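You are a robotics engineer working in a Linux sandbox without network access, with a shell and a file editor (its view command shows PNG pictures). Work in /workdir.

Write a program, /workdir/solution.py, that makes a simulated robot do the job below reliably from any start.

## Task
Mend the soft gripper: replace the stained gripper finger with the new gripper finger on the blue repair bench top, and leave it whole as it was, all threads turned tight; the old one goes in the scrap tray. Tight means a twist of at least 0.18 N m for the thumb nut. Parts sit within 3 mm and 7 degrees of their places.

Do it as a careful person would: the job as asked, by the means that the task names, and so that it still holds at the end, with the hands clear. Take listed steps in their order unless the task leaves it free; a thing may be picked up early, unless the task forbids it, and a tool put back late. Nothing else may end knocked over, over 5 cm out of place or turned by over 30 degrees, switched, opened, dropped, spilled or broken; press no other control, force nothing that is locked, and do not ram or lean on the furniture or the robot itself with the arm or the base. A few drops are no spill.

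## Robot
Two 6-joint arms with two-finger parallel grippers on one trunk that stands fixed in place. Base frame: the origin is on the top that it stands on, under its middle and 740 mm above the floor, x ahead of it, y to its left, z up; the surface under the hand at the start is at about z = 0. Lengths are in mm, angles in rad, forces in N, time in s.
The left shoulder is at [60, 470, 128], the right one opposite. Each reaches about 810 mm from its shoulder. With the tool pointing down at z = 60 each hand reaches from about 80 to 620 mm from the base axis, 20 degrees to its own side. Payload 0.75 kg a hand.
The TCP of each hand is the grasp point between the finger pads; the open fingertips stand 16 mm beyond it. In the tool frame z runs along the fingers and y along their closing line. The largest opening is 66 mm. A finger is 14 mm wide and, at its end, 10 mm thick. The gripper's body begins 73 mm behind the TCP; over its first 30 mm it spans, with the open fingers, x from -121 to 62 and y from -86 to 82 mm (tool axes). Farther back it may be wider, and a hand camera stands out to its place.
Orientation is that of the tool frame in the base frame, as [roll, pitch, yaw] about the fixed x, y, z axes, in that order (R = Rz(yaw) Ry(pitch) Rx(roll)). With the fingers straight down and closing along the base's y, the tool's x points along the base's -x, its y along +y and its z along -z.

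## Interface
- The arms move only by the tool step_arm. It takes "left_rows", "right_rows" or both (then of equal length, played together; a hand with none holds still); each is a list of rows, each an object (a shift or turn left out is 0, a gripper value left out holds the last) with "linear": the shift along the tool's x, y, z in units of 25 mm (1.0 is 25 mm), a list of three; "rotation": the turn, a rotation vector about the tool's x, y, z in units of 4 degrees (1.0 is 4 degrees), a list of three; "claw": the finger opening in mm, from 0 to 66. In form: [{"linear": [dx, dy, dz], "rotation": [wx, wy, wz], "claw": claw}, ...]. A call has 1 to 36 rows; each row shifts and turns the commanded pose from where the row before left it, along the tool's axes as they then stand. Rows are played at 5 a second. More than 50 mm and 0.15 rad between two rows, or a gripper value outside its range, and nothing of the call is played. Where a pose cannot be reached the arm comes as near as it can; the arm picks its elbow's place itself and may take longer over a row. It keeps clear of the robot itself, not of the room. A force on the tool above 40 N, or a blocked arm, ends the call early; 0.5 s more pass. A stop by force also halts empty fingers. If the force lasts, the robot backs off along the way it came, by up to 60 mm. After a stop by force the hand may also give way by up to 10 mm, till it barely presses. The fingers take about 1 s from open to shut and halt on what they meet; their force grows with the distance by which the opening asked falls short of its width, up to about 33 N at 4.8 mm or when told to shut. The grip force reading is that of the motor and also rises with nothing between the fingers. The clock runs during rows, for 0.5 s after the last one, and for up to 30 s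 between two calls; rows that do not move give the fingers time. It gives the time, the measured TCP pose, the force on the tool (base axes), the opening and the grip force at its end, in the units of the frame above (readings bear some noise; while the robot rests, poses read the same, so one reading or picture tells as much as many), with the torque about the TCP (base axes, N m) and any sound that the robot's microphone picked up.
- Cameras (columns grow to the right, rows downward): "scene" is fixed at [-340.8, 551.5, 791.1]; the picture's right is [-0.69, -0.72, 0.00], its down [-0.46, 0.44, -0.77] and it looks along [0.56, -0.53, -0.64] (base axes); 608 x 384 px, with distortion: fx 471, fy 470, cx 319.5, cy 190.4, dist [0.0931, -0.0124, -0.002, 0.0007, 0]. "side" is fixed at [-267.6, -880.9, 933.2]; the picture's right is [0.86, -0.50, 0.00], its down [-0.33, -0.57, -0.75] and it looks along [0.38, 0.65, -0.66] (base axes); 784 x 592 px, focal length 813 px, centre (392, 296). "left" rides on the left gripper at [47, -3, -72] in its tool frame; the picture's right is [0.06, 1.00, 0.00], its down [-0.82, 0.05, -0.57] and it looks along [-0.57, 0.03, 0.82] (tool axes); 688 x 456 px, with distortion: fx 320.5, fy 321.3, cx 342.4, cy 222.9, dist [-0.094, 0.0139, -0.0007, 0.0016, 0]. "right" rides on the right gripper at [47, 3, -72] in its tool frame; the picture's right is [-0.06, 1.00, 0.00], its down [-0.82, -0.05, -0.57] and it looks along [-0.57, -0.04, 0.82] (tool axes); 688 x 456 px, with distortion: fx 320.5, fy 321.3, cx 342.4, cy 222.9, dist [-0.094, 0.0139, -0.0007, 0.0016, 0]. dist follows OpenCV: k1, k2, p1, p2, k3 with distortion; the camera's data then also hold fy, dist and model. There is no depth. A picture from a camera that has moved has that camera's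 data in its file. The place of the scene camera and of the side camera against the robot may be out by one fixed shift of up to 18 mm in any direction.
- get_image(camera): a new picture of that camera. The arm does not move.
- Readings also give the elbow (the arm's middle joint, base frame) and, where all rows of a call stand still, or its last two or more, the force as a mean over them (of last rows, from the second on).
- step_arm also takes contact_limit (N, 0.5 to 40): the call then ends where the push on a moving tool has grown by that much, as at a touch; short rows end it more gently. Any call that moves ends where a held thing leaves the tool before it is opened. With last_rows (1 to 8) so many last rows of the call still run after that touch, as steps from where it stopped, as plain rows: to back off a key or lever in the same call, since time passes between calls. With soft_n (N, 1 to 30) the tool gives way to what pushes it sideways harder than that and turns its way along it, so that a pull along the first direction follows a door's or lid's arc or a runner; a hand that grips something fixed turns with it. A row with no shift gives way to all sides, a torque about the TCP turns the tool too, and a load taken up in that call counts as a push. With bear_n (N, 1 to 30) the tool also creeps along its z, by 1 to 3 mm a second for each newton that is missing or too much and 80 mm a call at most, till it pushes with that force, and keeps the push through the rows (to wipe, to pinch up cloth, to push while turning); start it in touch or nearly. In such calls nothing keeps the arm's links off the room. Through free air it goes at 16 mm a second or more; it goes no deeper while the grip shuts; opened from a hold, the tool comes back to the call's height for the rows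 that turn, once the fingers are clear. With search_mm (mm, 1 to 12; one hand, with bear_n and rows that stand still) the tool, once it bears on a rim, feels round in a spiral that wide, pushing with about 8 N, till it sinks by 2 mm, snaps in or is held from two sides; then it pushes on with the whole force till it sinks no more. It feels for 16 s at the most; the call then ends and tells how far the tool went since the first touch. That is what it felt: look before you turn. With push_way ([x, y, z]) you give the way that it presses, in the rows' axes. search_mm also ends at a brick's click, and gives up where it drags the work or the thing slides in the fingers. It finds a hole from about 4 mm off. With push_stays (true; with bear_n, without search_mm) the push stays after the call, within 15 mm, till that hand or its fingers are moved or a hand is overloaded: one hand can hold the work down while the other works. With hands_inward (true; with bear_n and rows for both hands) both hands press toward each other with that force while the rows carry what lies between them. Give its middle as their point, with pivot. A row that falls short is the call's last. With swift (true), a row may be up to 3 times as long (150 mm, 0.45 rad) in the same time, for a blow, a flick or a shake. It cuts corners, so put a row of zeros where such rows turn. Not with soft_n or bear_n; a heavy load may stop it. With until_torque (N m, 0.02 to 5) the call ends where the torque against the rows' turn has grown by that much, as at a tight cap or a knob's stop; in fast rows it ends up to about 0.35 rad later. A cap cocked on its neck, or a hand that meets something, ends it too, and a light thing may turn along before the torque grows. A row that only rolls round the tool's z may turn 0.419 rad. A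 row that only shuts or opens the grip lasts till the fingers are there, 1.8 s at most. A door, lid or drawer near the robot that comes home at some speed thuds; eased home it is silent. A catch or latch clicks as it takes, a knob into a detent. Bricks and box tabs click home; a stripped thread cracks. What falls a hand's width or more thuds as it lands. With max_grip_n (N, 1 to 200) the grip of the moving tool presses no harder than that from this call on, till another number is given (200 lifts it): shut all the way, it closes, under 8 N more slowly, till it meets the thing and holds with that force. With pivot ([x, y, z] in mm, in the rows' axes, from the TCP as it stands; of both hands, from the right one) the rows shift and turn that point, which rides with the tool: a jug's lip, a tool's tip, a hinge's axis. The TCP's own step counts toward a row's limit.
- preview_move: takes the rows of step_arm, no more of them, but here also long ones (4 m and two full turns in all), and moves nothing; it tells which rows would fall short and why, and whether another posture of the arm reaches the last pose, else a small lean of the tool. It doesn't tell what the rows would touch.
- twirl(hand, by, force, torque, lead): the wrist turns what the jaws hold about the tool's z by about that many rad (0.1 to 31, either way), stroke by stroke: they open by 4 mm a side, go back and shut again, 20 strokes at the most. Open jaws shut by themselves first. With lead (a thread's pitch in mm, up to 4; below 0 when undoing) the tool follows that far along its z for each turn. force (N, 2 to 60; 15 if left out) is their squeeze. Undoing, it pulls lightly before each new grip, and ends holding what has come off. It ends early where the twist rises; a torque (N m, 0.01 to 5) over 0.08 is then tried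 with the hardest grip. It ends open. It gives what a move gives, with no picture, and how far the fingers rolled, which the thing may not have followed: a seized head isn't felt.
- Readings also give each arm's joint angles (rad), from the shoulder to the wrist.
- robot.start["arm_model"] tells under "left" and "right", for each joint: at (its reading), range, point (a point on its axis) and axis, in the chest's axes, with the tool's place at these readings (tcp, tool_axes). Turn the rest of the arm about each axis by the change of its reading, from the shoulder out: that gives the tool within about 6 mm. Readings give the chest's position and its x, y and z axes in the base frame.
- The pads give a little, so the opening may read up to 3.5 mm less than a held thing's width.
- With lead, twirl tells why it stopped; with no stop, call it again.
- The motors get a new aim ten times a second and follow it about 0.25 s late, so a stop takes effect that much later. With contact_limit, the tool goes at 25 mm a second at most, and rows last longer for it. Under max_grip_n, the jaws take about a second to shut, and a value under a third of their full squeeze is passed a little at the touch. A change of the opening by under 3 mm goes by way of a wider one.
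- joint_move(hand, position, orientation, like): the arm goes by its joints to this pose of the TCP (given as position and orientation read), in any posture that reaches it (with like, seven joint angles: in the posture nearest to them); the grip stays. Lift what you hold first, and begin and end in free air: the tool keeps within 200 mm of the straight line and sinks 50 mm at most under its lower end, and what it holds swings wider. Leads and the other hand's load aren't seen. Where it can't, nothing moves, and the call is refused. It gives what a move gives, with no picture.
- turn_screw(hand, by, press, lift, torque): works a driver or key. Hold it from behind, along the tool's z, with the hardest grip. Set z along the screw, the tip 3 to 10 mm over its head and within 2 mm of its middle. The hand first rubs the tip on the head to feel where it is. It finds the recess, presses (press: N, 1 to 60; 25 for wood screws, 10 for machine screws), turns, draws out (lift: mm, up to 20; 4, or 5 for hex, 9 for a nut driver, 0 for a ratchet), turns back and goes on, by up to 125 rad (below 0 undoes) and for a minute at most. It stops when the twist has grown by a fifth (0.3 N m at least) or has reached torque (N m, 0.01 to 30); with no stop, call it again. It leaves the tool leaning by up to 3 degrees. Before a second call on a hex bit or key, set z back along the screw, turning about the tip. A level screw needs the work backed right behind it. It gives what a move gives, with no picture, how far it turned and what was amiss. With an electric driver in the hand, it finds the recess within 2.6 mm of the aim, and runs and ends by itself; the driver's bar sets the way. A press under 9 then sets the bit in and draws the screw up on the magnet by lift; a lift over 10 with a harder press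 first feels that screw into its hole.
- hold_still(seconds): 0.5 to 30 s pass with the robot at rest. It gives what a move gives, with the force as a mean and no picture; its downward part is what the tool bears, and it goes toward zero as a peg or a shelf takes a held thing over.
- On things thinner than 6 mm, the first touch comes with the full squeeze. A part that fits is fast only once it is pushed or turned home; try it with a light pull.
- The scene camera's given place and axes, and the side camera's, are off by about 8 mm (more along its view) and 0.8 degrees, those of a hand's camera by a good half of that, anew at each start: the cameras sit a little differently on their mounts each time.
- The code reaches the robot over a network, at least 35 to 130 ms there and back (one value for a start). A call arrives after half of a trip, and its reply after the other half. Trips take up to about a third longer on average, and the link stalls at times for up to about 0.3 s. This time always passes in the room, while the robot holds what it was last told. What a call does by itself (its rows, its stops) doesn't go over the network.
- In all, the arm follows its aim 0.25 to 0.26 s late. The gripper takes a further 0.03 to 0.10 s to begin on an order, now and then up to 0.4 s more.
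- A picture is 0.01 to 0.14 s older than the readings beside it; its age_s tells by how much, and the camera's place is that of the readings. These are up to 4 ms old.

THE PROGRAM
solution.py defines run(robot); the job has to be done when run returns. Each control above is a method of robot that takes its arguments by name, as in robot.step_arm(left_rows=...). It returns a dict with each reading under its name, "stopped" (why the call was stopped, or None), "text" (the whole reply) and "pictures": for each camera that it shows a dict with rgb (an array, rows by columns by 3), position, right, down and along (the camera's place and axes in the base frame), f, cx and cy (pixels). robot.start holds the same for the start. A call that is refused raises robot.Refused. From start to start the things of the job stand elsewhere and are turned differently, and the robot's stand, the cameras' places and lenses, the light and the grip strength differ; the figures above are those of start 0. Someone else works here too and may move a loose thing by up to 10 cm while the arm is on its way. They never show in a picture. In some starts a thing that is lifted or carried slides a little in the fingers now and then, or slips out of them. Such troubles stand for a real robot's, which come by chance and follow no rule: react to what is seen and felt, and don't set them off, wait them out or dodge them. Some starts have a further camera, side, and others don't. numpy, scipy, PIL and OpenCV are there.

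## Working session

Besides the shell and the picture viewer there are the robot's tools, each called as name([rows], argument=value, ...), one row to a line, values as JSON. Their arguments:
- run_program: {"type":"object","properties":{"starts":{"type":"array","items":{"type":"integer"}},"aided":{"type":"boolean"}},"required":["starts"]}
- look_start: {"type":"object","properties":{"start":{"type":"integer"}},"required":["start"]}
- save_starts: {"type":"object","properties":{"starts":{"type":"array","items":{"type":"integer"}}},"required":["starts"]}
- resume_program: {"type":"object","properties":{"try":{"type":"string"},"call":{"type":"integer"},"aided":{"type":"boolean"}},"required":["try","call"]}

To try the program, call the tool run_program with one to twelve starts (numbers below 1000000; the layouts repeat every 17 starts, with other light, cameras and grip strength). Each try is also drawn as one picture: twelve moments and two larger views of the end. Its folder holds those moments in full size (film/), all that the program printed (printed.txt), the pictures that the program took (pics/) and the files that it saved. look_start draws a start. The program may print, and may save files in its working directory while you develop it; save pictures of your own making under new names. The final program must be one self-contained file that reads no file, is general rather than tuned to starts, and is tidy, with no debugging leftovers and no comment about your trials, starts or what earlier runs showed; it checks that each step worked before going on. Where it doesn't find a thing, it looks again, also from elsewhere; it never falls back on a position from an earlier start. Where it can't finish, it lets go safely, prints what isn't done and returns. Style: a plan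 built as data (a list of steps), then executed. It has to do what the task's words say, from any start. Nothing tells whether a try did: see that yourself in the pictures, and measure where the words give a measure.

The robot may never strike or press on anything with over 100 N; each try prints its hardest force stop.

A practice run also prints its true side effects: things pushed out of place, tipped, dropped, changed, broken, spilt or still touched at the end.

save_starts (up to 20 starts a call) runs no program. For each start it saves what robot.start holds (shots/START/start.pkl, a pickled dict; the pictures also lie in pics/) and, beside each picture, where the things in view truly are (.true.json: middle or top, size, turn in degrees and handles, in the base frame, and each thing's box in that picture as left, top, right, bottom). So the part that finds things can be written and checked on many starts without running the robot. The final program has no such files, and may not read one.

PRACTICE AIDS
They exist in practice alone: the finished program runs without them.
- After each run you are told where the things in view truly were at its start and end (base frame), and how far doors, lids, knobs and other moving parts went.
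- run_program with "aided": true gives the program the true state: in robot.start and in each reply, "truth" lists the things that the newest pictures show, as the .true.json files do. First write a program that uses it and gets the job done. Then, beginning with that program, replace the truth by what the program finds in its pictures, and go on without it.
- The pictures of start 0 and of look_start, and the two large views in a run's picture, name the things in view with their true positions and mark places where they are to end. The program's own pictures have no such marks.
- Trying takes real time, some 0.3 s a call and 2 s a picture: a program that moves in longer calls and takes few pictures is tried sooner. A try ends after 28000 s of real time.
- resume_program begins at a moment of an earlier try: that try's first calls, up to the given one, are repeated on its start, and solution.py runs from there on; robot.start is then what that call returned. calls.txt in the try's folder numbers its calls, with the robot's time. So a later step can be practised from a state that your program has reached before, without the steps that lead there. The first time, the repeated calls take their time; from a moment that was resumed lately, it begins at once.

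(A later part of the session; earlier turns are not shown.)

```bash
cd /workdir; python3 -c "
import json,glob,pickle
for s in range(17):
    th={}
    d=pickle.load(open(f'shots/{s}/start.pkl','rb'))
    print('---',s, list(d['pictures']), d['left_position'], d['right_position'], d['pictures']['scene']['position'], d['pictures']['scene']['rgb'].shape)
    for c in ['scene','side']:
        try: j=json.load(open(f'shots/{s}/pics/000_{c}.true.json'))
        except Exception as e: continue
        items=j if isinstance(j,list) else j.get('things',j)
        for t in items:
            t=dict(t); t.pop('box',None)
            th[json.dumps(t)]=1
    for t in th: print('  ',t)
"
```

```text
--- 0 ['scene', 'right', 'left', 'side'] [288.4, 16.0, 238.9] [377.2, -339.5, 264.1] [-340.8  551.5  791.1] (384, 608, 3)
   {"name": "gripper finger", "centre": [139.0, 37.0, 40.0], "size": [34.0, 143.0, 20.0], "yaw": 90.0, "tilt": 180, "foot_top_z": [30.0, 50.0]}
   {"name": "gripper finger", "centre": [216.0, 254.0, 10.0], "size": [34.0, 143.0, 20.0], "yaw": 141.0, "tilt": 0, "foot_top_z": [0.0, 20.0]}
   {"name": "clamp collar", "centre": [182.0, 38.0, 57.0], "size": [28.0, 28.0, 14.0], "yaw": -90.0, "tilt": 0, "foot_top_z": [50.0, 64.0]}
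   {"name": "clamp collar", "centre": [182.0, -38.0, 57.0], "size": [28.0, 28.0, 14.0], "yaw": -90.0, "tilt": 0, "foot_top_z": [50.0, 64.0]}
   {"name": "thumb nut", "centre": [182.0, 38.0, 72.0], "size": [26.0, 26.0, 16.0], "yaw": -90.0, "tilt": 0, "foot_top_z": [64.0, 80.0]}
   {"name": "thumb nut", "centre": [182.0, -38.0, 72.0], "size": [26.0, 26.0, 16.0], "yaw": -90.0, "tilt": 0, "foot_top_z": [64.0, 80.0]}
   {"name": "stained gripper finger", "centre": [138.0, -37.0, 40.0], "size": [34.0, 143.0, 20.0], "yaw": -90.0, "tilt": 0, "foot_top_z": [30.0, 50.0]}
   {"name": "grip scrap", "top": [120.0, -280.0, 4.0], "size": [124.0, 184.0], "yaw": -90.0}
   {"name": "scrap tray", "centre": [120.0, -280.0, 15.0], "size": [130.0, 190.0, 30.0], "yaw": -90.0, "tilt": 0, "foot_top_z": [0.0, 30.0]}
   {"name": "leaflet", "centre": [486.0, 320.0, 133.0], "size": [420.0, 193.0, 265.0], "yaw": -84.0, "tilt": 0, "foot_top_z": [0.0, 265.0]}
--- 1 ['scene', 'right', 'left', 'side'] [288.2, 13.9, 238.4] [293.1, -197.8, 285.7] [-203.9  626.3  735.8] (384, 608, 3)
   {"name": "gripper finger", "centre": [139.0, 37.0, 40.0], "size": [34.0, 143.0, 20.0], "yaw": 90.0, "tilt": 180, "foot_top_z": [30.0, 50.0]}
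   {"name": "gripper finger", "centre": [171.0, 170.0, 10.0], "size": [34.0, 143.0, 20.0], "yaw": 66.0, "tilt": 0, "foot_top_z": [0.0, 20.0]}
   {"name": "clamp collar", "centre": [182.0, 38.0, 57.0], "size": [28.0, 28.0, 14.0], "yaw": -90.0, "tilt": 0, "foot_top_z": [50.0, 64.0]}
   {"name": "clamp collar", "centre": [182.0, -38.0, 57.0], "size": [28.0, 28.0, 14.0], "yaw": -90.0, "tilt": 0, "foot_top_z": [50.0, 64.0]}
   {"name": "thumb nut", "centre": [182.0, 38.0, 72.0], "size": [26.0, 26.0, 16.0], "yaw": -90.0, "tilt": 0, "foot_top_z": [64.0, 80.0]}
   {"name": "thumb nut", "centre": [182.0, -38.0, 72.0], "size": [26.0, 26.0, 16.0], "yaw": -90.0, "tilt": 0, "foot_top_z": [64.0, 80.0]}
   {"name": "stained gripper finger", "centre": [138.0, -37.0, 40.0], "size": [34.0, 143.0, 20.0], "yaw": -90.0, "tilt": 0, "foot_top_z": [30.0, 50.0]}
   {"name": "grip scrap", "top": [120.0, -280.0, 4.0], "size": [124.0, 184.0], "yaw": -90.0}
   {"name": "scrap tray", "centre": [120.0, -280.0, 15.0], "size": [130.0, 190.0, 30.0], "yaw": -90.0, "tilt": 0, "foot_top_z": [0.0, 30.0]}
   {"name": "leaflet", "centre": [486.0, 252.0, 133.0], "size": [420.0, 193.0, 265.0], "yaw": -83.0, "tilt": 0, "foot_top_z": [0.0, 265.0]}
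--- 2 ['scene', 'right', 'left', 'side'] [285.5, 39.6, 278.6] [342.3, -238.5, 241.2] [-239.7  739.7  762.6] (384, 608, 3)
   {"name": "gripper finger", "centre": [139.0, 37.0, 40.0], "size": [34.0, 143.0, 20.0], "yaw": 90.0, "tilt": 180, "foot_top_z": [30.0, 50.0]}
   {"name": "gripper finger", "centre": [291.0, 162.0, 10.0], "size": [34.0, 143.0, 20.0], "yaw": 77.0, "tilt": 0, "foot_top_z": [0.0, 20.0]}
   {"name": "clamp collar", "centre": [182.0, 38.0, 57.0], "size": [28.0, 28.0, 14.0], "yaw": -90.0, "tilt": 0, "foot_top_z": [50.0, 64.0]}
   {"name": "clamp collar", "centre": [182.0, -38.0, 57.0], "size": [28.0, 28.0, 14.0], "yaw": -90.0, "tilt": 0, "foot_top_z": [50.0, 64.0]}
   {"name": "thumb nut", "centre": [182.0, 38.0, 72.0], "size": [26.0, 26.0, 16.0], "yaw": -90.0, "tilt": 0, "foot_top_z": [64.0, 80.0]}
   {"name": "thumb nut", "centre": [182.0, -38.0, 72.0], "size": [26.0, 26.0, 16.0], "yaw": -90.0, "tilt": 0, "foot_top_z": [64.0, 80.0]}
   {"name": "stained gripper finger", "centre": [138.0, -37.0, 40.0], "size": [34.0, 143.0, 20.0], "yaw": -90.0, "tilt": 0, "foot_top_z": [30.0, 50.0]}
   {"name": "grip scrap", "top": [120.0, -280.0, 4.0], "size": [124.0, 184.0], "yaw": -90.0}
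   {"name": "scrap tray", "centre": [120.0, -280.0, 15.0], "size": [130.0, 190.0, 30.0], "yaw": -90.0, "tilt": 0, "foot_top_z": [0.0, 30.0]}
   {"name": "leaflet", "centre": [485.0, 359.0, 133.0], "size": [420.0, 193.0, 265.0], "yaw": -91.0, "tilt": 0, "foot_top_z": [0.0, 265.0]}
--- 3 ['scene', 'right', 'left', 'side'] [349.8, 45.5, 238.7] [330.3, -255.8, 241.4] [-494.  -642.3 1011.8] (384, 608, 3)
   {"name": "gripper finger", "centre": [138.0, 37.0, 40.0], "size": [34.0, 143.0, 20.0], "yaw": 90.0, "tilt": 180, "foot_top_z": [30.0, 50.0]}
   {"name": "gripper finger", "centre": [46.0, 310.0, 10.0], "size": [34.0, 143.0, 20.0], "yaw": 121.0, "tilt": 0, "foot_top_z": [0.0, 20.0]}
   {"name": "clamp collar", "centre": [182.0, 38.0, 57.0], "size": [28.0, 28.0, 14.0], "yaw": -90.0, "tilt": 0, "foot_top_z": [50.0, 64.0]}
   {"name": "clamp collar", "centre": [182.0, -38.0, 57.0], "size": [28.0, 28.0, 14.0], "yaw": -90.0, "tilt": 0, "foot_top_z": [50.0, 64.0]}
   {"name": "thumb nut", "centre": [182.0, 38.0, 72.0], "size": [26.0, 26.0, 16.0], "yaw": -90.0, "tilt": 0, "foot_top_z": [64.0, 80.0]}
   {"name": "thumb nut", "centre": [182.0, -38.0, 72.0], "size": [26.0, 26.0, 16.0], "yaw": -90.0, "tilt": 0, "foot_top_z": [64.0, 80.0]}
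   {"name": "stained gripper finger", "centre": [138.0, -37.0, 40.0], "size": [34.0, 143.0, 20.0], "yaw": -90.0, "tilt": 0, "foot_top_z": [30.0, 50.0]}
   {"name": "grip scrap", "top": [120.0, -280.0, 4.0], "size": [124.0, 184.0], "yaw": -90.0}
   {"name": "leaflet", "centre": [423.0, 210.0, 133.0], "size": [420.0, 193.0, 265.0], "yaw": -89.0, "tilt": 0, "foot_top_z": [0.0, 265.0]}
   {"name": "scrap tray", "centre": [120.0, -280.0, 15.0], "size": [130.0, 190.0, 30.0], "yaw": -90.0, "tilt": 0, "foot_top_z": [0.0, 30.0]}
--- 4 ['scene', 'right', 'left', 'side'] [346.9, 63.3, 238.8] [309.7, -281.5, 317.0] [-221.9 -449.5  846.9] (384, 608, 3)
   {"name": "gripper finger", "centre": [139.0, 37.0, 40.0], "size": [34.0, 143.0, 20.0], "yaw": 90.0, "tilt": 180, "foot_top_z": [30.0, 50.0]}
   {"name": "gripper finger", "centre": [101.0, 242.0, 10.0], "size": [34.0, 143.0, 20.0], "yaw": 129.0, "tilt": 0, "foot_top_z": [0.0, 20.0]}
   {"name": "clamp collar", "centre": [182.0, 38.0, 57.0], "size": [28.0, 28.0, 14.0], "yaw": -90.0, "tilt": 0, "foot_top_z": [50.0, 64.0]}
   {"name": "clamp collar", "centre": [182.0, -38.0, 57.0], "size": [28.0, 28.0, 14.0], "yaw": -90.0, "tilt": 0, "foot_top_z": [50.0, 64.0]}
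   {"name": "thumb nut", "centre": [182.0, 38.0, 72.0], "size": [26.0, 26.0, 16.0], "yaw": -90.0, "tilt": 0, "foot_top_z": [64.0, 80.0]}
   {"name": "thumb nut", "centre": [182.0, -38.0, 72.0], "size": [26.0, 26.0, 16.0], "yaw": -90.0, "tilt": 0, "foot_top_z": [64.0, 80.0]}
   {"name": "stained gripper finger", "centre": [138.0, -37.0, 40.0], "size": [34.0, 143.0, 20.0], "yaw": -90.0, "tilt": 0, "foot_top_z": [30.0, 50.0]}
   {"name": "grip scrap", "top": [120.0, -280.0, 4.0], "size": [124.0, 184.0], "yaw": -90.0}
   {"name": "leaflet", "centre": [410.0, 310.0, 133.0], "size": [420.0, 193.0, 265.0], "yaw": -86.0, "tilt": 0, "foot_top_z": [0.0, 265.0]}
   {"name": "scrap tray", "centre": [120.0, -280.0, 15.0], "size": [130.0, 190.0, 30.0], "yaw": -90.0, "tilt": 0, "foot_top_z": [0.0, 30.0]}
--- 5 ['scene', 'right', 'left', 'side'] [288.1, 14.5, 239.2] [339.0, -243.0, 240.8] [-358.1 -511.3  737.8] (384, 608, 3)
   {"name": "gripper finger", "centre": [139.0, 37.0, 40.0], "size": [34.0, 143.0, 20.0], "yaw": 90.0, "tilt": 180, "foot_top_z": [30.0, 50.0]}
   {"name": "gripper finger", "centre": [203.0, 308.0, 10.0], "size": [34.0, 143.0, 20.0], "yaw": -109.0, "tilt": 0, "foot_top_z": [0.0, 20.0]}
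   {"name": "clamp collar", "centre": [182.0, 38.0, 57.0], "size": [28.0, 28.0, 14.0], "yaw": -90.0, "tilt": 0, "foot_top_z": [50.0, 64.0]}
   {"name": "clamp collar", "centre": [182.0, -38.0, 57.0], "size": [28.0, 28.0, 14.0], "yaw": -90.0, "tilt": 0, "foot_top_z": [50.0, 64.0]}
   {"name": "thumb nut", "centre": [182.0, 38.0, 72.0], "size": [26.0, 26.0, 16.0], "yaw": -90.0, "tilt": 0, "foot_top_z": [64.0, 80.0]}
   {"name": "thumb nut", "centre": [182.0, -38.0, 72.0], "size": [26.0, 26.0, 16.0], "yaw": -90.0, "tilt": 0, "foot_top_z": [64.0, 80.0]}
   {"name": "stained gripper finger", "centre": [138.0, -37.0, 40.0], "size": [34.0, 143.0, 20.0], "yaw": -90.0, "tilt": 0, "foot_top_z": [30.0, 50.0]}
   {"name": "grip scrap", "top": [120.0, -280.0, 4.0], "size": [124.0, 184.0], "yaw": -90.0}
   {"name": "scrap tray", "centre": [120.0, -280.0, 15.0], "size": [130.0, 190.0, 30.0], "yaw": -90.0, "tilt": 0, "foot_top_z": [0.0, 30.0]}
   {"name": "leaflet", "centre": [456.0, 346.0, 133.0], "size": [420.0, 193.0, 265.0], "yaw": -102.0, "tilt": 0, "foot_top_z": [0.0, 265.0]}
--- 6 ['scene', 'right', 'left', 'side'] [286.3, 36.9, 279.3] [427.6, -362.8, 240.3] [-355.6 -349.3  859.4] (384, 608, 3)
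   {"name": "gripper finger", "centre": [139.0, 37.0, 40.0], "size": [34.0, 143.0, 20.0], "yaw": 90.0, "tilt": 180, "foot_top_z": [30.0, 50.0]}
   {"name": "gripper finger", "centre": [61.0, 305.0, 10.0], "size": [34.0, 143.0, 20.0], "yaw": 79.0, "tilt": 0, "foot_top_z": [0.0, 20.0]}
   {"name": "clamp collar", "centre": [182.0, 38.0, 57.0], "size": [28.0, 28.0, 14.0], "yaw": -90.0, "tilt": 0, "foot_top_z": [50.0, 64.0]}
   {"name": "clamp collar", "centre": [182.0, -38.0, 57.0], "size": [28.0, 28.0, 14.0], "yaw": -90.0, "tilt": 0, "foot_top_z": [50.0, 64.0]}
   {"name": "thumb nut", "centre": [182.0, 38.0, 72.0], "size": [26.0, 26.0, 16.0], "yaw": -90.0, "tilt": 0, "foot_top_z": [64.0, 80.0]}
   {"name": "thumb nut", "centre": [182.0, -38.0, 72.0], "size": [26.0, 26.0, 16.0], "yaw": -90.0, "tilt": 0, "foot_top_z": [64.0, 80.0]}
   {"name": "stained gripper finger", "centre": [138.0, -37.0, 40.0], "size": [34.0, 143.0, 20.0], "yaw": -90.0, "tilt": 0, "foot_top_z": [30.0, 50.0]}
   {"name": "grip scrap", "top": [120.0, -280.0, 4.0], "size": [124.0, 184.0], "yaw": -90.0}
   {"name": "leaflet", "centre": [451.0, 326.0, 133.0], "size": [420.0, 193.0, 265.0], "yaw": -102.0, "tilt": 0, "foot_top_z": [0.0, 265.0]}
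   {"name": "scrap tray", "centre": [120.0, -280.0, 15.0], "size": [130.0, 190.0, 30.0], "yaw": -90.0, "tilt": 0, "foot_top_z": [0.0, 30.0]}
--- 7 ['scene', 'right', 'left', 'side'] [313.5, 161.9, 262.0] [276.1, -85.1, 270.7] [-188.3 -470.4  841.5] (384, 608, 3)
   {"name": "gripper finger", "centre": [139.0, 87.0, 40.0], "size": [34.0, 143.0, 20.0], "yaw": 90.0, "tilt": 180, "foot_top_z": [30.0, 50.0]}
   {"name": "gripper finger", "centre": [139.0, 271.0, 10.0], "size": [34.0, 143.0, 20.0], "yaw": 30.0, "tilt": 0, "foot_top_z": [0.0, 20.0]}
   {"name": "clamp collar", "centre": [182.0, 88.0, 57.0], "size": [28.0, 28.0, 14.0], "yaw": -90.0, "tilt": 0, "foot_top_z": [50.0, 64.0]}
   {"name": "clamp collar", "centre": [182.0, 12.0, 57.0], "size": [28.0, 28.0, 14.0], "yaw": -90.0, "tilt": 0, "foot_top_z": [50.0, 64.0]}
   {"name": "thumb nut", "centre": [182.0, 88.0, 72.0], "size": [26.0, 26.0, 16.0], "yaw": -90.0, "tilt": 0, "foot_top_z": [64.0, 80.0]}
   {"name": "thumb nut", "centre": [182.0, 12.0, 72.0], "size": [26.0, 26.0, 16.0], "yaw": -90.0, "tilt": 0, "foot_top_z": [64.0, 80.0]}
   {"name": "stained gripper finger", "centre": [139.0, 13.0, 40.0], "size": [34.0, 143.0, 20.0], "yaw": -90.0, "tilt": 0, "foot_top_z": [30.0, 50.0]}
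   {"name": "grip scrap", "top": [120.0, -230.0, 4.0], "size": [124.0, 184.0], "yaw": -90.0}
   {"name": "leaflet", "centre": [501.0, 390.0, 133.0], "size": [420.0, 193.0, 265.0], "yaw": -89.0, "tilt": 0, "foot_top_z": [0.0, 265.0]}
   {"name": "scrap tray", "centre": [120.0, -230.0, 15.0], "size": [130.0, 190.0, 30.0], "yaw": -90.0, "tilt": 0, "foot_top_z": [0.0, 30.0]}
--- 8 ['scene', 'right', 'left', 'side'] [286.2, 32.9, 238.8] [289.2, -202.4, 287.3] [-463.3  464.   622.7] (384, 608, 3)
   {"name": "gripper finger", "centre": [139.0, 37.0, 40.0], "size": [34.0, 143.0, 20.0], "yaw": 90.0, "tilt": 180, "foot_top_z": [30.0, 50.0]}
   {"name": "gripper finger", "centre": [92.0, 246.0, 10.0], "size": [34.0, 143.0, 20.0], "yaw": 92.0, "tilt": 0, "foot_top_z": [0.0, 20.0]}
   {"name": "clamp collar", "centre": [182.0, 38.0, 57.0], "size": [28.0, 28.0, 14.0], "yaw": -90.0, "tilt": 0, "foot_top_z": [50.0, 64.0]}
   {"name": "clamp collar", "centre": [182.0, -38.0, 57.0], "size": [28.0, 28.0, 14.0], "yaw": -90.0, "tilt": 0, "foot_top_z": [50.0, 64.0]}
   {"name": "thumb nut", "centre": [182.0, 38.0, 72.0], "size": [26.0, 26.0, 16.0], "yaw": -90.0, "tilt": 0, "foot_top_z": [64.0, 80.0]}
   {"name": "thumb nut", "centre": [182.0, -38.0, 72.0], "size": [26.0, 26.0, 16.0], "yaw": -90.0, "tilt": 0, "foot_top_z": [64.0, 80.0]}
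   {"name": "stained gripper finger", "centre": [138.0, -37.0, 40.0], "size": [34.0, 143.0, 20.0], "yaw": -90.0, "tilt": 0, "foot_top_z": [30.0, 50.0]}
   {"name": "grip scrap", "top": [120.0, -280.0, 4.0], "size": [124.0, 184.0], "yaw": -90.0}
   {"name": "leaflet", "centre": [449.0, 244.0, 133.0], "size": [420.0, 193.0, 265.0], "yaw": -79.0, "tilt": 0, "foot_top_z": [0.0, 265.0]}
   {"name": "scrap tray", "centre": [120.0, -280.0, 15.0], "size": [130.0, 190.0, 30.0], "yaw": -90.0, "tilt": 0, "foot_top_z": [0.0, 30.0]}
--- 9 ['scene', 'right', 'left', 'side'] [333.1, 116.0, 274.9] [266.0, -111.3, 288.5] [-353.8 -464.7  728.9] (384, 608, 3)
   {"name": "gripper finger", "centre": [139.0, 87.0, 40.0], "size": [34.0, 143.0, 20.0], "yaw": 90.0, "tilt": 180, "foot_top_z": [30.0, 50.0]}
   {"name": "gripper finger", "centre": [217.0, 272.0, 10.0], "size": [34.0, 143.0, 20.0], "yaw": -162.0, "tilt": 0, "foot_top_z": [0.0, 20.0]}
   {"name": "clamp collar", "centre": [182.0, 88.0, 57.0], "size": [28.0, 28.0, 14.0], "yaw": -90.0, "tilt": 0, "foot_top_z": [50.0, 64.0]}
   {"name": "clamp collar", "centre": [182.0, 12.0, 57.0], "size": [28.0, 28.0, 14.0], "yaw": -90.0, "tilt": 0, "foot_top_z": [50.0, 64.0]}
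   {"name": "thumb nut", "centre": [182.0, 88.0, 72.0], "size": [26.0, 26.0, 16.0], "yaw": -90.0, "tilt": 0, "foot_top_z": [64.0, 80.0]}
   {"name": "thumb nut", "centre": [182.0, 12.0, 72.0], "size": [26.0, 26.0, 16.0], "yaw": -90.0, "tilt": 0, "foot_top_z": [64.0, 80.0]}
   {"name": "stained gripper finger", "centre": [139.0, 13.0, 40.0], "size": [34.0, 143.0, 20.0], "yaw": -90.0, "tilt": 0, "foot_top_z": [30.0, 50.0]}
   {"name": "grip scrap", "top": [120.0, -230.0, 4.0], "size": [124.0, 184.0], "yaw": -90.0}
   {"name": "leaflet", "centre": [436.0, 321.0, 133.0], "size": [420.0, 193.0, 265.0], "yaw": -93.0, "tilt": 0, "foot_top_z": [0.0, 265.0]}
   {"name": "scrap tray", "centre": [120.0, -230.0, 15.0], "size": [130.0, 190.0, 30.0], "yaw": -90.0, "tilt": 0, "foot_top_z": [0.0, 30.0]}
--- 10 ['scene', 'right', 'left', 'side'] [346.9, 61.0, 238.9] [376.4, -291.6, 240.4] [ -89.2 -666.3  695.7] (384, 608, 3)
   {"name": "gripper finger", "centre": [139.0, 37.0, 40.0], "size": [34.0, 143.0, 20.0], "yaw": 90.0, "tilt": 180, "foot_top_z": [30.0, 50.0]}
   {"name": "gripper finger", "centre": [95.0, 153.0, 10.0], "size": [34.0, 143.0, 20.0], "yaw": -58.0, "tilt": 0, "foot_top_z": [0.0, 20.0]}
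   {"name": "clamp collar", "centre": [182.0, 38.0, 57.0], "size": [28.0, 28.0, 14.0], "yaw": -90.0, "tilt": 0, "foot_top_z": [50.0, 64.0]}
   {"name": "clamp collar", "centre": [182.0, -38.0, 57.0], "size": [28.0, 28.0, 14.0], "yaw": -90.0, "tilt": 0, "foot_top_z": [50.0, 64.0]}
   {"name": "thumb nut", "centre": [182.0, 38.0, 72.0], "size": [26.0, 26.0, 16.0], "yaw": -90.0, "tilt": 0, "foot_top_z": [64.0, 80.0]}
   {"name": "thumb nut", "centre": [182.0, -38.0, 72.0], "size": [26.0, 26.0, 16.0], "yaw": -90.0, "tilt": 0, "foot_top_z": [64.0, 80.0]}
   {"name": "stained gripper finger", "centre": [138.0, -37.0, 40.0], "size": [34.0, 143.0, 20.0], "yaw": -90.0, "tilt": 0, "foot_top_z": [30.0, 50.0]}
   {"name": "grip scrap", "top": [120.0, -280.0, 4.0], "size": [124.0, 184.0], "yaw": -90.0}
   {"name": "leaflet", "centre": [457.0, 223.0, 133.0], "size": [420.0, 193.0, 265.0], "yaw": -87.0, "tilt": 0, "foot_top_z": [0.0, 265.0]}
   {"name": "scrap tray", "centre": [120.0, -280.0, 15.0], "size": [130.0, 190.0, 30.0], "yaw": -90.0, "tilt": 0, "foot_top_z": [0.0, 30.0]}
--- 11 ['scene', 'right', 'left', 'side'] [288.0, 14.6, 239.0] [340.2, -242.1, 241.2] [-298.3  625.5  774.6] (384, 608, 3)
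   {"name": "gripper finger", "centre": [139.0, 37.0, 40.0], "size": [34.0, 143.0, 20.0], "yaw": 90.0, "tilt": 180, "foot_top_z": [30.0, 50.0]}
   {"name": "gripper finger", "centre": [41.0, 224.0, 10.0], "size": [34.0, 143.0, 20.0], "yaw": -180.0, "tilt": 0, "foot_top_z": [0.0, 20.0]}
   {"name": "clamp collar", "centre": [182.0, 38.0, 57.0], "size": [28.0, 28.0, 14.0], "yaw": -90.0, "tilt": 0, "foot_top_z": [50.0, 64.0]}
   {"name": "clamp collar", "centre": [182.0, -38.0, 57.0], "size": [28.0, 28.0, 14.0], "yaw": -90.0, "tilt": 0, "foot_top_z": [50.0, 64.0]}
   {"name": "thumb nut", "centre": [182.0, 38.0, 72.0], "size": [26.0, 26.0, 16.0], "yaw": -90.0, "tilt": 0, "foot_top_z": [64.0, 80.0]}
   {"name": "thumb nut", "centre": [182.0, -38.0, 72.0], "size": [26.0, 26.0, 16.0], "yaw": -90.0, "tilt": 0, "foot_top_z": [64.0, 80.0]}
   {"name": "stained gripper finger", "centre": [138.0, -37.0, 40.0], "size": [34.0, 143.0, 20.0], "yaw": -90.0, "tilt": 0, "foot_top_z": [30.0, 50.0]}
   {"name": "grip scrap", "top": [120.0, -280.0, 4.0], "size": [124.0, 184.0], "yaw": -90.0}
   {"name": "scrap tray", "centre": [120.0, -280.0, 15.0], "size": [130.0, 190.0, 30.0], "yaw": -90.0, "tilt": 0, "foot_top_z": [0.0, 30.0]}
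   {"name": "leaflet", "centre": [391.0, 344.0, 133.0], "size": [420.0, 193.0, 265.0], "yaw": -87.0, "tilt": 0, "foot_top_z": [0.0, 265.0]}
--- 12 ['scene', 'right', 'left', 'side'] [288.3, 10.0, 239.1] [278.6, -217.4, 324.7] [-203.4  671.1  709.5] (384, 608, 3)
   {"name": "gripper finger", "centre": [139.0, 37.0, 40.0], "size": [34.0, 143.0, 20.0], "yaw": 90.0, "tilt": 180, "foot_top_z": [30.0, 50.0]}
   {"name": "gripper finger", "centre": [86.0, 289.0, 10.0], "size": [34.0, 143.0, 20.0], "yaw": -26.0, "tilt": 0, "foot_top_z": [0.0, 20.0]}
   {"name": "clamp collar", "centre": [182.0, 38.0, 57.0], "size": [28.0, 28.0, 14.0], "yaw": -90.0, "tilt": 0, "foot_top_z": [50.0, 64.0]}
   {"name": "clamp collar", "centre": [182.0, -38.0, 57.0], "size": [28.0, 28.0, 14.0], "yaw": -90.0, "tilt": 0, "foot_top_z": [50.0, 64.0]}
   {"name": "thumb nut", "centre": [182.0, 38.0, 72.0], "size": [26.0, 26.0, 16.0], "yaw": -90.0, "tilt": 0, "foot_top_z": [64.0, 80.0]}
   {"name": "thumb nut", "centre": [182.0, -38.0, 72.0], "size": [26.0, 26.0, 16.0], "yaw": -90.0, "tilt": 0, "foot_top_z": [64.0, 80.0]}
   {"name": "stained gripper finger", "centre": [138.0, -37.0, 40.0], "size": [34.0, 143.0, 20.0], "yaw": -90.0, "tilt": 0, "foot_top_z": [30.0, 50.0]}
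   {"name": "grip scrap", "top": [120.0, -280.0, 4.0], "size": [124.0, 184.0], "yaw": -90.0}
   {"name": "leaflet", "centre": [469.0, 223.0, 133.0], "size": [420.0, 193.0, 265.0], "yaw": -99.0, "tilt": 0, "foot_top_z": [0.0, 265.0]}
   {"name": "scrap tray", "centre": [120.0, -280.0, 15.0], "size": [130.0, 190.0, 30.0], "yaw": -90.0, "tilt": 0, "foot_top_z": [0.0, 30.0]}
--- 13 ['scene', 'right', 'left', 'side'] [349.8, 46.8, 238.7] [314.4, -276.4, 332.5] [-203.4 -361.4  912.6] (384, 608, 3)
   {"name": "gripper finger", "centre": [139.0, 37.0, 40.0], "size": [34.0, 143.0, 20.0], "yaw": 90.0, "tilt": 180, "foot_top_z": [30.0, 50.0]}
   {"name": "gripper finger", "centre": [159.0, 137.0, 10.0], "size": [34.0, 143.0, 20.0], "yaw": 114.0, "tilt": 0, "foot_top_z": [0.0, 20.0]}
   {"name": "clamp collar", "centre": [182.0, 38.0, 57.0], "size": [28.0, 28.0, 14.0], "yaw": -90.0, "tilt": 0, "foot_top_z": [50.0, 64.0]}
   {"name": "clamp collar", "centre": [182.0, -38.0, 57.0], "size": [28.0, 28.0, 14.0], "yaw": -90.0, "tilt": 0, "foot_top_z": [50.0, 64.0]}
   {"name": "thumb nut", "centre": [182.0, 38.0, 72.0], "size": [26.0, 26.0, 16.0], "yaw": -90.0, "tilt": 0, "foot_top_z": [64.0, 80.0]}
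   {"name": "thumb nut", "centre": [182.0, -38.0, 72.0], "size": [26.0, 26.0, 16.0], "yaw": -90.0, "tilt": 0, "foot_top_z": [64.0, 80.0]}
   {"name": "stained gripper finger", "centre": [138.0, -37.0, 40.0], "size": [34.0, 143.0, 20.0], "yaw": -90.0, "tilt": 0, "foot_top_z": [30.0, 50.0]}
   {"name": "grip scrap", "top": [120.0, -280.0, 4.0], "size": [124.0, 184.0], "yaw": -90.0}
   {"name": "leaflet", "centre": [389.0, 341.0, 133.0], "size": [420.0, 193.0, 265.0], "yaw": -87.0, "tilt": 0, "foot_top_z": [0.0, 265.0]}
   {"name": "scrap tray", "centre": [120.0, -280.0, 15.0], "size": [130.0, 190.0, 30.0], "yaw": -90.0, "tilt": 0, "foot_top_z": [0.0, 30.0]}
--- 14 ['scene', 'right', 'left', 'side'] [346.5, 65.9, 238.8] [337.4, -245.2, 271.8] [-240.8 -513.1  811.2] (384, 608, 3)
   {"name": "gripper finger", "centre": [139.0, 37.0, 40.0], "size": [34.0, 143.0, 20.0], "yaw": 90.0, "tilt": 180, "foot_top_z": [30.0, 50.0]}
   {"name": "gripper finger", "centre": [44.0, 289.0, 10.0], "size": [34.0, 143.0, 20.0], "yaw": -108.0, "tilt": 0, "foot_top_z": [0.0, 20.0]}
   {"name": "clamp collar", "centre": [182.0, 38.0, 57.0], "size": [28.0, 28.0, 14.0], "yaw": -90.0, "tilt": 0, "foot_top_z": [50.0, 64.0]}
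   {"name": "clamp collar", "centre": [182.0, -38.0, 57.0], "size": [28.0, 28.0, 14.0], "yaw": -90.0, "tilt": 0, "foot_top_z": [50.0, 64.0]}
   {"name": "thumb nut", "centre": [182.0, 38.0, 72.0], "size": [26.0, 26.0, 16.0], "yaw": -90.0, "tilt": 0, "foot_top_z": [64.0, 80.0]}
   {"name": "thumb nut", "centre": [182.0, -38.0, 72.0], "size": [26.0, 26.0, 16.0], "yaw": -90.0, "tilt": 0, "foot_top_z": [64.0, 80.0]}
   {"name": "stained gripper finger", "centre": [138.0, -37.0, 40.0], "size": [34.0, 143.0, 20.0], "yaw": -90.0, "tilt": 0, "foot_top_z": [30.0, 50.0]}
   {"name": "grip scrap", "top": [120.0, -280.0, 4.0], "size": [124.0, 184.0], "yaw": -90.0}
   {"name": "leaflet", "centre": [505.0, 278.0, 133.0], "size": [420.0, 193.0, 265.0], "yaw": -89.0, "tilt": 0, "foot_top_z": [0.0, 265.0]}
   {"name": "scrap tray", "centre": [120.0, -280.0, 15.0], "size": [130.0, 190.0, 30.0], "yaw": -90.0, "tilt": 0, "foot_top_z": [0.0, 30.0]}
--- 15 ['scene', 'right', 'left', 'side'] [331.3, 120.5, 239.4] [328.0, -128.1, 259.8] [-514.4 1019.9  806.9] (384, 608, 3)
   {"name": "gripper finger", "centre": [139.0, 87.0, 40.0], "size": [34.0, 143.0, 20.0], "yaw": 90.0, "tilt": 180, "foot_top_z": [30.0, 50.0]}
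   {"name": "gripper finger", "centre": [309.0, 183.0, 10.0], "size": [34.0, 143.0, 20.0], "yaw": 97.0, "tilt": 0, "foot_top_z": [0.0, 20.0]}
   {"name": "clamp collar", "centre": [182.0, 88.0, 57.0], "size": [28.0, 28.0, 14.0], "yaw": -90.0, "tilt": 0, "foot_top_z": [50.0, 64.0]}
   {"name": "clamp collar", "centre": [182.0, 12.0, 57.0], "size": [28.0, 28.0, 14.0], "yaw": -90.0, "tilt": 0, "foot_top_z": [50.0, 64.0]}
   {"name": "thumb nut", "centre": [182.0, 88.0, 72.0], "size": [26.0, 26.0, 16.0], "yaw": -90.0, "tilt": 0, "foot_top_z": [64.0, 80.0]}
   {"name": "thumb nut", "centre": [182.0, 12.0, 72.0], "size": [26.0, 26.0, 16.0], "yaw": -90.0, "tilt": 0, "foot_top_z": [64.0, 80.0]}
   {"name": "stained gripper finger", "centre": [139.0, 13.0, 40.0], "size": [34.0, 143.0, 20.0], "yaw": -90.0, "tilt": 0, "foot_top_z": [30.0, 50.0]}
   {"name": "grip scrap", "top": [120.0, -230.0, 4.0], "size": [124.0, 184.0], "yaw": -90.0}
   {"name": "leaflet", "centre": [519.0, 359.0, 133.0], "size": [420.0, 193.0, 265.0], "yaw": -91.0, "tilt": 0, "foot_top_z": [0.0, 265.0]}
   {"name": "scrap tray", "centre": [120.0, -230.0, 15.0], "size": [130.0, 190.0, 30.0], "yaw": -90.0, "tilt": 0, "foot_top_z": [0.0, 30.0]}
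--- 16 ['scene', 'right', 'left', 'side'] [283.1, 53.9, 278.0] [292.0, -199.8, 308.3] [ -87.9 -607.3  751.9] (384, 608, 3)
   {"name": "gripper finger", "centre": [139.0, 37.0, 40.0], "size": [34.0, 143.0, 20.0], "yaw": 90.0, "tilt": 180, "foot_top_z": [30.0, 50.0]}
   {"name": "gripper finger", "centre": [138.0, 168.0, 10.0], "size": [34.0, 143.0, 20.0], "yaw": 113.0, "tilt": 0, "foot_top_z": [0.0, 20.0]}
   {"name": "clamp collar", "centre": [182.0, 38.0, 57.0], "size": [28.0, 28.0, 14.0], "yaw": -90.0, "tilt": 0, "foot_top_z": [50.0, 64.0]}
   {"name": "clamp collar", "centre": [182.0, -38.0, 57.0], "size": [28.0, 28.0, 14.0], "yaw": -90.0, "tilt": 0, "foot_top_z": [50.0, 64.0]}
   {"name": "thumb nut", "centre": [182.0, 38.0, 72.0], "size": [26.0, 26.0, 16.0], "yaw": -90.0, "tilt": 0, "foot_top_z": [64.0, 80.0]}
   {"name": "thumb nut", "centre": [182.0, -38.0, 72.0], "size": [26.0, 26.0, 16.0], "yaw": -90.0, "tilt": 0, "foot_top_z": [64.0, 80.0]}
   {"name": "stained gripper finger", "centre": [138.0, -37.0, 40.0], "size": [34.0, 143.0, 20.0], "yaw": -90.0, "tilt": 0, "foot_top_z": [30.0, 50.0]}
   {"name": "grip scrap", "top": [120.0, -280.0, 4.0], "size": [124.0, 184.0], "yaw": -90.0}
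   {"name": "leaflet", "centre": [475.0, 210.0, 133.0], "size": [420.0, 193.0, 265.0], "yaw": -80.0, "tilt": 0, "foot_top_z": [0.0, 265.0]}
   {"name": "scrap tray", "centre": [120.0, -280.0, 15.0], "size": [130.0, 190.0, 30.0], "yaw": -90.0, "tilt": 0, "foot_top_z": [0.0, 30.0]}
```

```bash
cd /workdir; mkdir -p v; python3 -c "
from PIL import Image
im=Image.open('shots/0/pics/000_side.png'); im.crop((280,190,480,390)).resize((1000,1000),Image.LANCZOS).save('v/a.png')
im=Image.open('shots/0/pics/000_scene.png'); im.crop((0,90,260,340)).resize((1300,1250),Image.LANCZOS).save('v/b.png')
W=Image.new('RGB',(608*3,384*3))
for i in range(9): W.paste(Image.open(f'shots/{i+1}/pics/000_scene.png'),(608*(i%3),384*(i//3)))
W.save('v/c.png')
"
```

```text
(no output)
```

View /workdir/v/a.png

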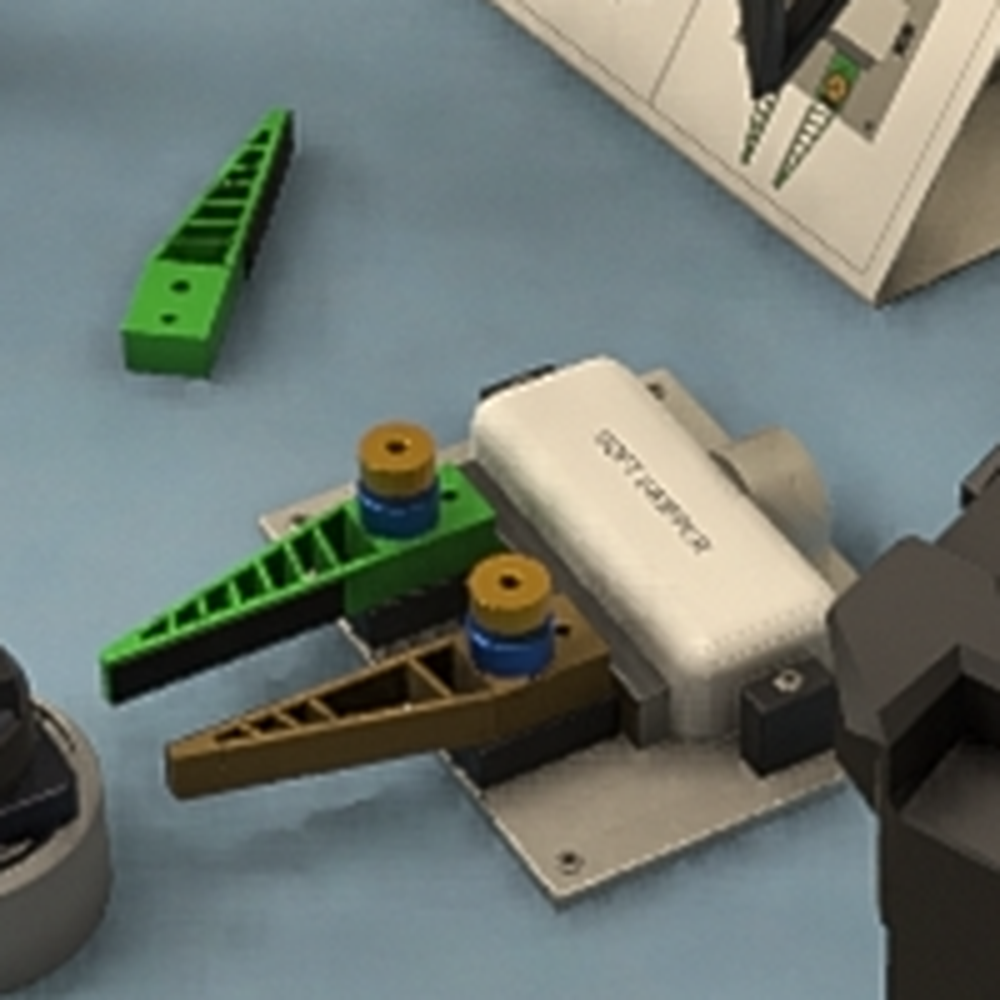

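View /workdir/v/b.png

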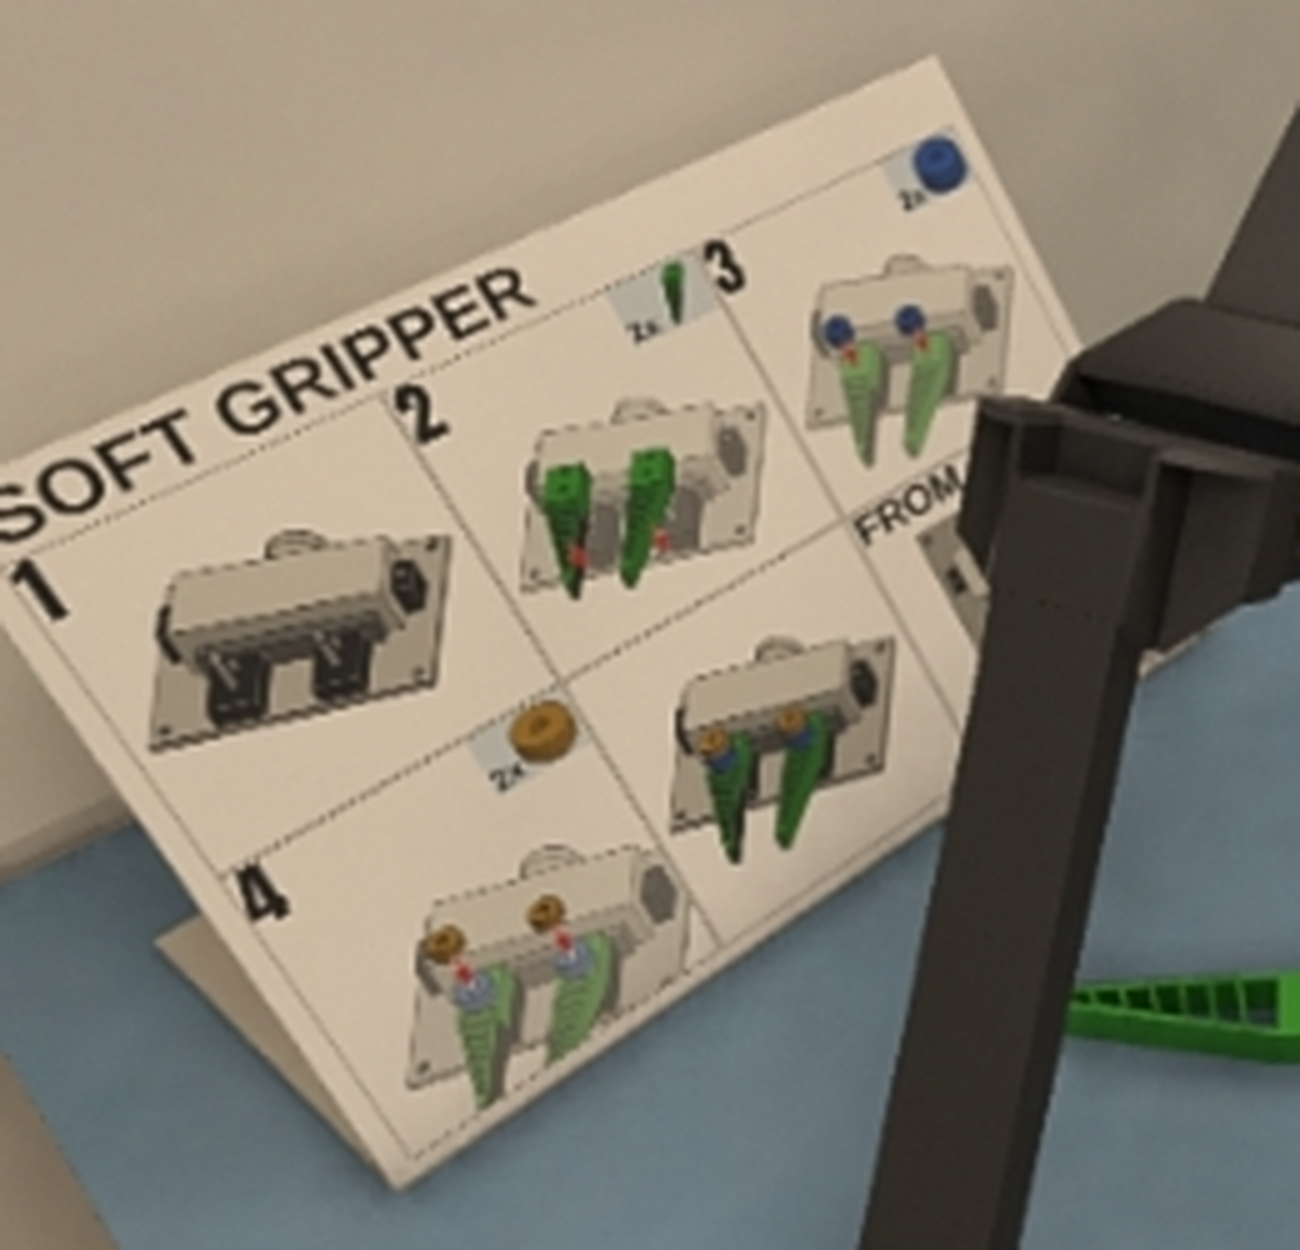

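View /workdir/v/c.png

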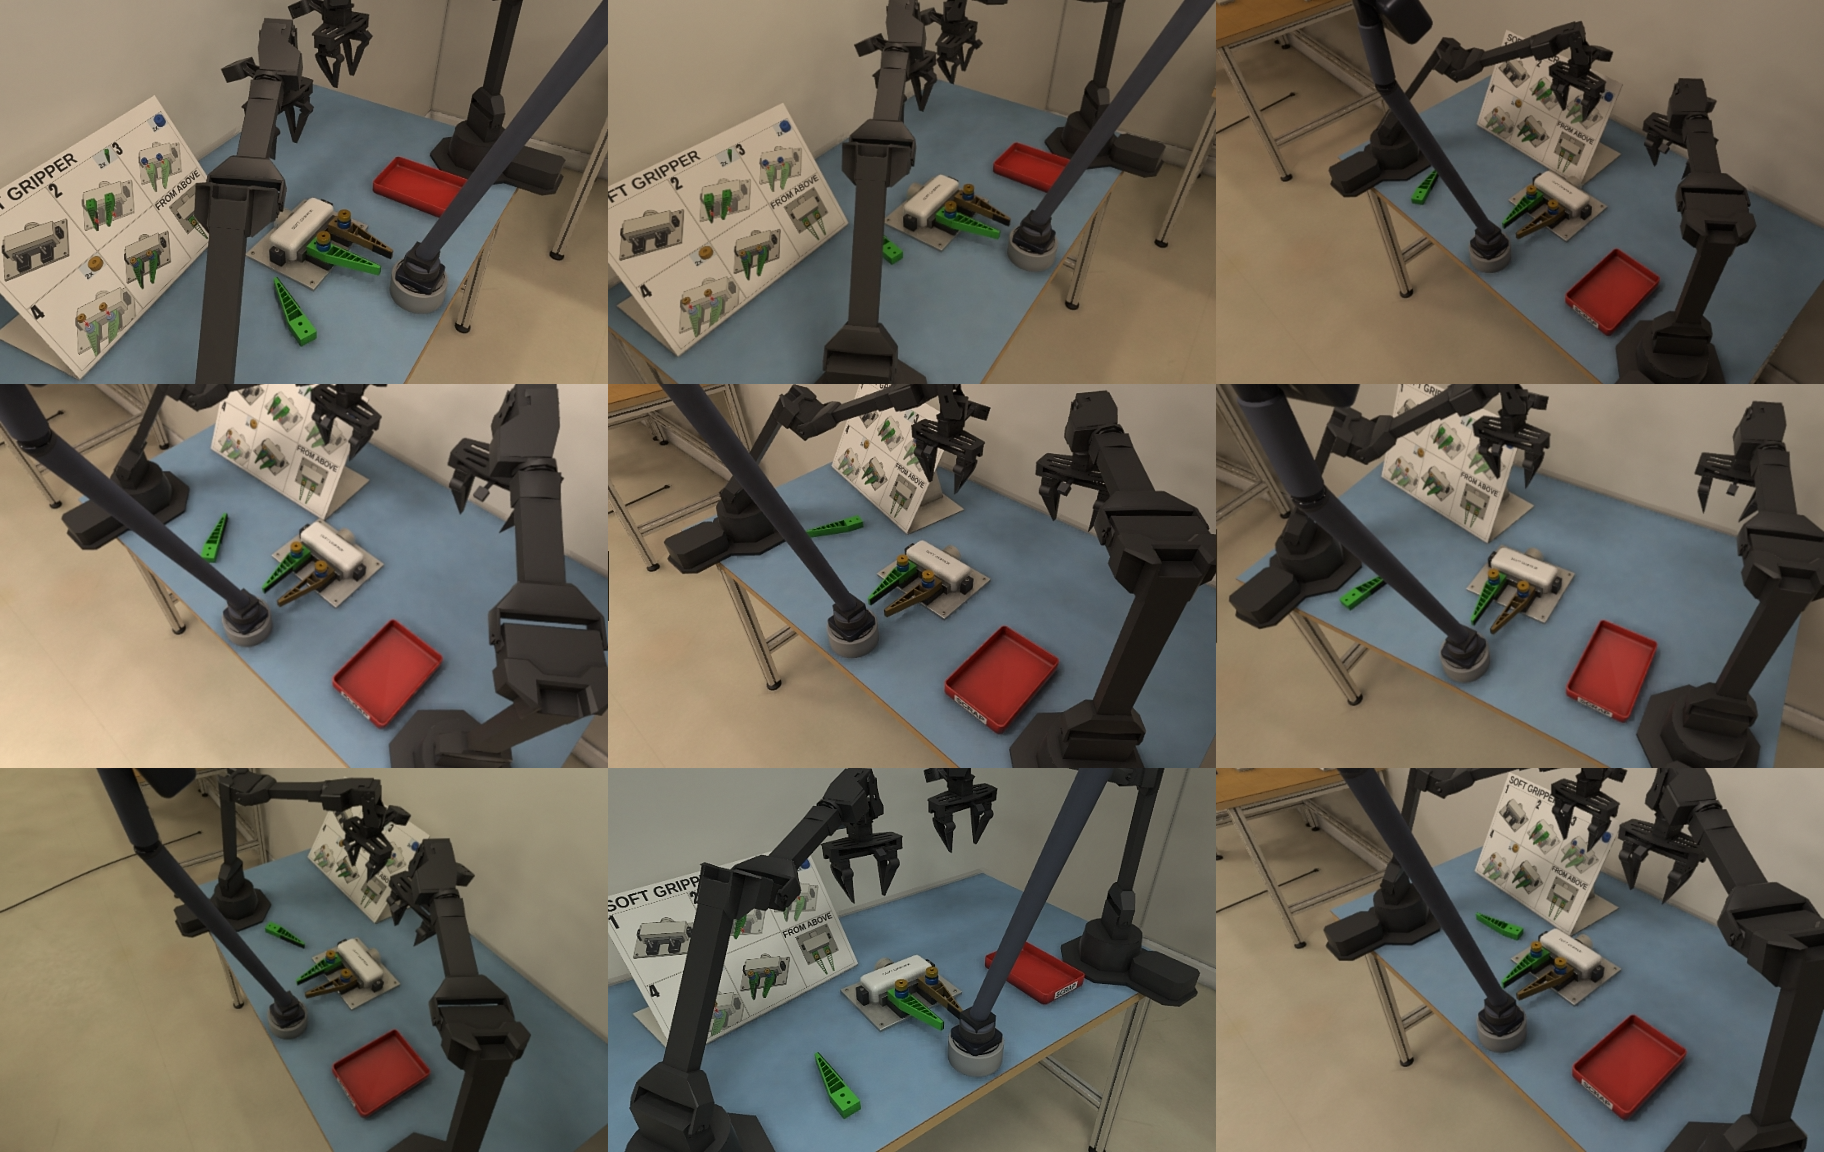

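```bash
cd /workdir
cat > xlib.py <<'E'
import numpy as np, pickle, time
from scipy.spatial.transform import Rotation as Rot
np.set_printoptions(precision=2, suppress=True, linewidth=200)
LOG=[]
def rpy(o): return Rot.from_euler('xyz',o).as_matrix()
def down(yaw=0.,tilt=0.):
    return Rot.from_euler('z',yaw,degrees=True).as_matrix()@np.diag([-1.,1,-1])@Rot.from_euler('y',tilt,degrees=True).as_matrix()
class X:
    def __init__(s,robot):
        s.r=robot; s.last=robot.start; s.cmd={}
        for h in('left','right'): s.cmd[h]=s.pose(h)
    def pose(s,h): return np.array(s.last[h+'_position'],float), rpy(s.last[h+'_orientation'])
    def call(s,name,tag='',**k):
        r=getattr(s.r,name)(**k)
        if 'left_position' in r: s.last=r
        LOG.append((name,tag,k,r)); return r
    def rows(s,h,p,R,step=30,ang=0.12,claw=None,n=None):
        p0,R0=s.cmd[h]; p=np.array(p,float)
        rv=Rot.from_matrix(R0.T@R).as_rotvec()
        n=n or max(1,int(np.ceil(max(np.linalg.norm(p-p0)/step,np.linalg.norm(rv)/ang))))
        out=[];Rc=R0
        for i in range(n):
            row={'linear':list(map(float,Rc.T@(p-p0)/n/25)),'rotation':list(map(float,np.degrees(rv)/n/4))}
            if claw is not None: row['claw']=claw
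            out.append(row); Rc=Rc@Rot.from_rotvec(rv/n).as_matrix()
        s.cmd[h]=(p,R); return out
    def go(s,h,p,R=None,step=30,claw=None,n=None,tag='',rest=1,**k):
        if R is None: R=s.cmd[h][1]
        rows=s.rows(h,p,R,step,claw=claw,n=n)+[{}]*rest
        while rows:
            r=s.call('step_arm',tag,**{h+'_rows':rows[:36]},**k); rows=rows[36:]
        s.show(h,tag); return r
    def show(s,h,tag=''):
        p,R=s.pose(h); pc,Rc=s.cmd[h]; r=s.last
        print(tag,h,'t',r['time_s'],'p',p,'dp',p-pc,'dr',np.degrees(Rot.from_matrix(R@Rc.T).as_rotvec()),'F',r[h+'_force'],'T',r[h+'_torque'],'w',r[h+'_width'],r[h+'_grip_force'],'stop',r['stopped'])
    def pic(s,c,tag=''):
        return s.call('get_image',tag,camera=c)
    def save(s):
        pickle.dump(LOG,open('log.pkl','wb'))
E
cat > mk.sh <<'E'
#!/bin/bash
cat /workdir/xlib.py "$1" > /workdir/solution.py
E
chmod +x mk.sh
cat > e1.py <<'E'
def run(robot):
    x=X(robot)
    try:
        r=x.go('left',[230,200,250],down(0),tag='away'); print(r['text']); print(list(r.keys()), list(r['pictures']))
        r=x.pic('left'); print(r['text'], list(r.keys()))
        for p,yaw in [([182,-38,230],0),([182,-38,180],0),([182,-38,130],0),([182,-38,130],45),([182,-38,130],90),([182,-38,130],135),([182,-38,130],180),([182,-38,190],180),([182,-38,190],90),([140,-38,130],90),([182,-100,130],90)]:
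            x.go('right',p,down(yaw),tag=str(yaw)); print(x.last['right_joint angles'])
            x.pic('right')
        x.go('right',[250,-250,200],down(0))
        for p,yaw in [([216,254,200],0),([216,254,120],0),([216,254,70],50),([216,254,120],-60)]:
            x.go('left',p,down(yaw),tag=str(yaw)); print(x.last['left_joint angles'])
            x.pic('left')
    finally: x.save()
E
./mk.sh e1.py
```

```text
(no output)
```

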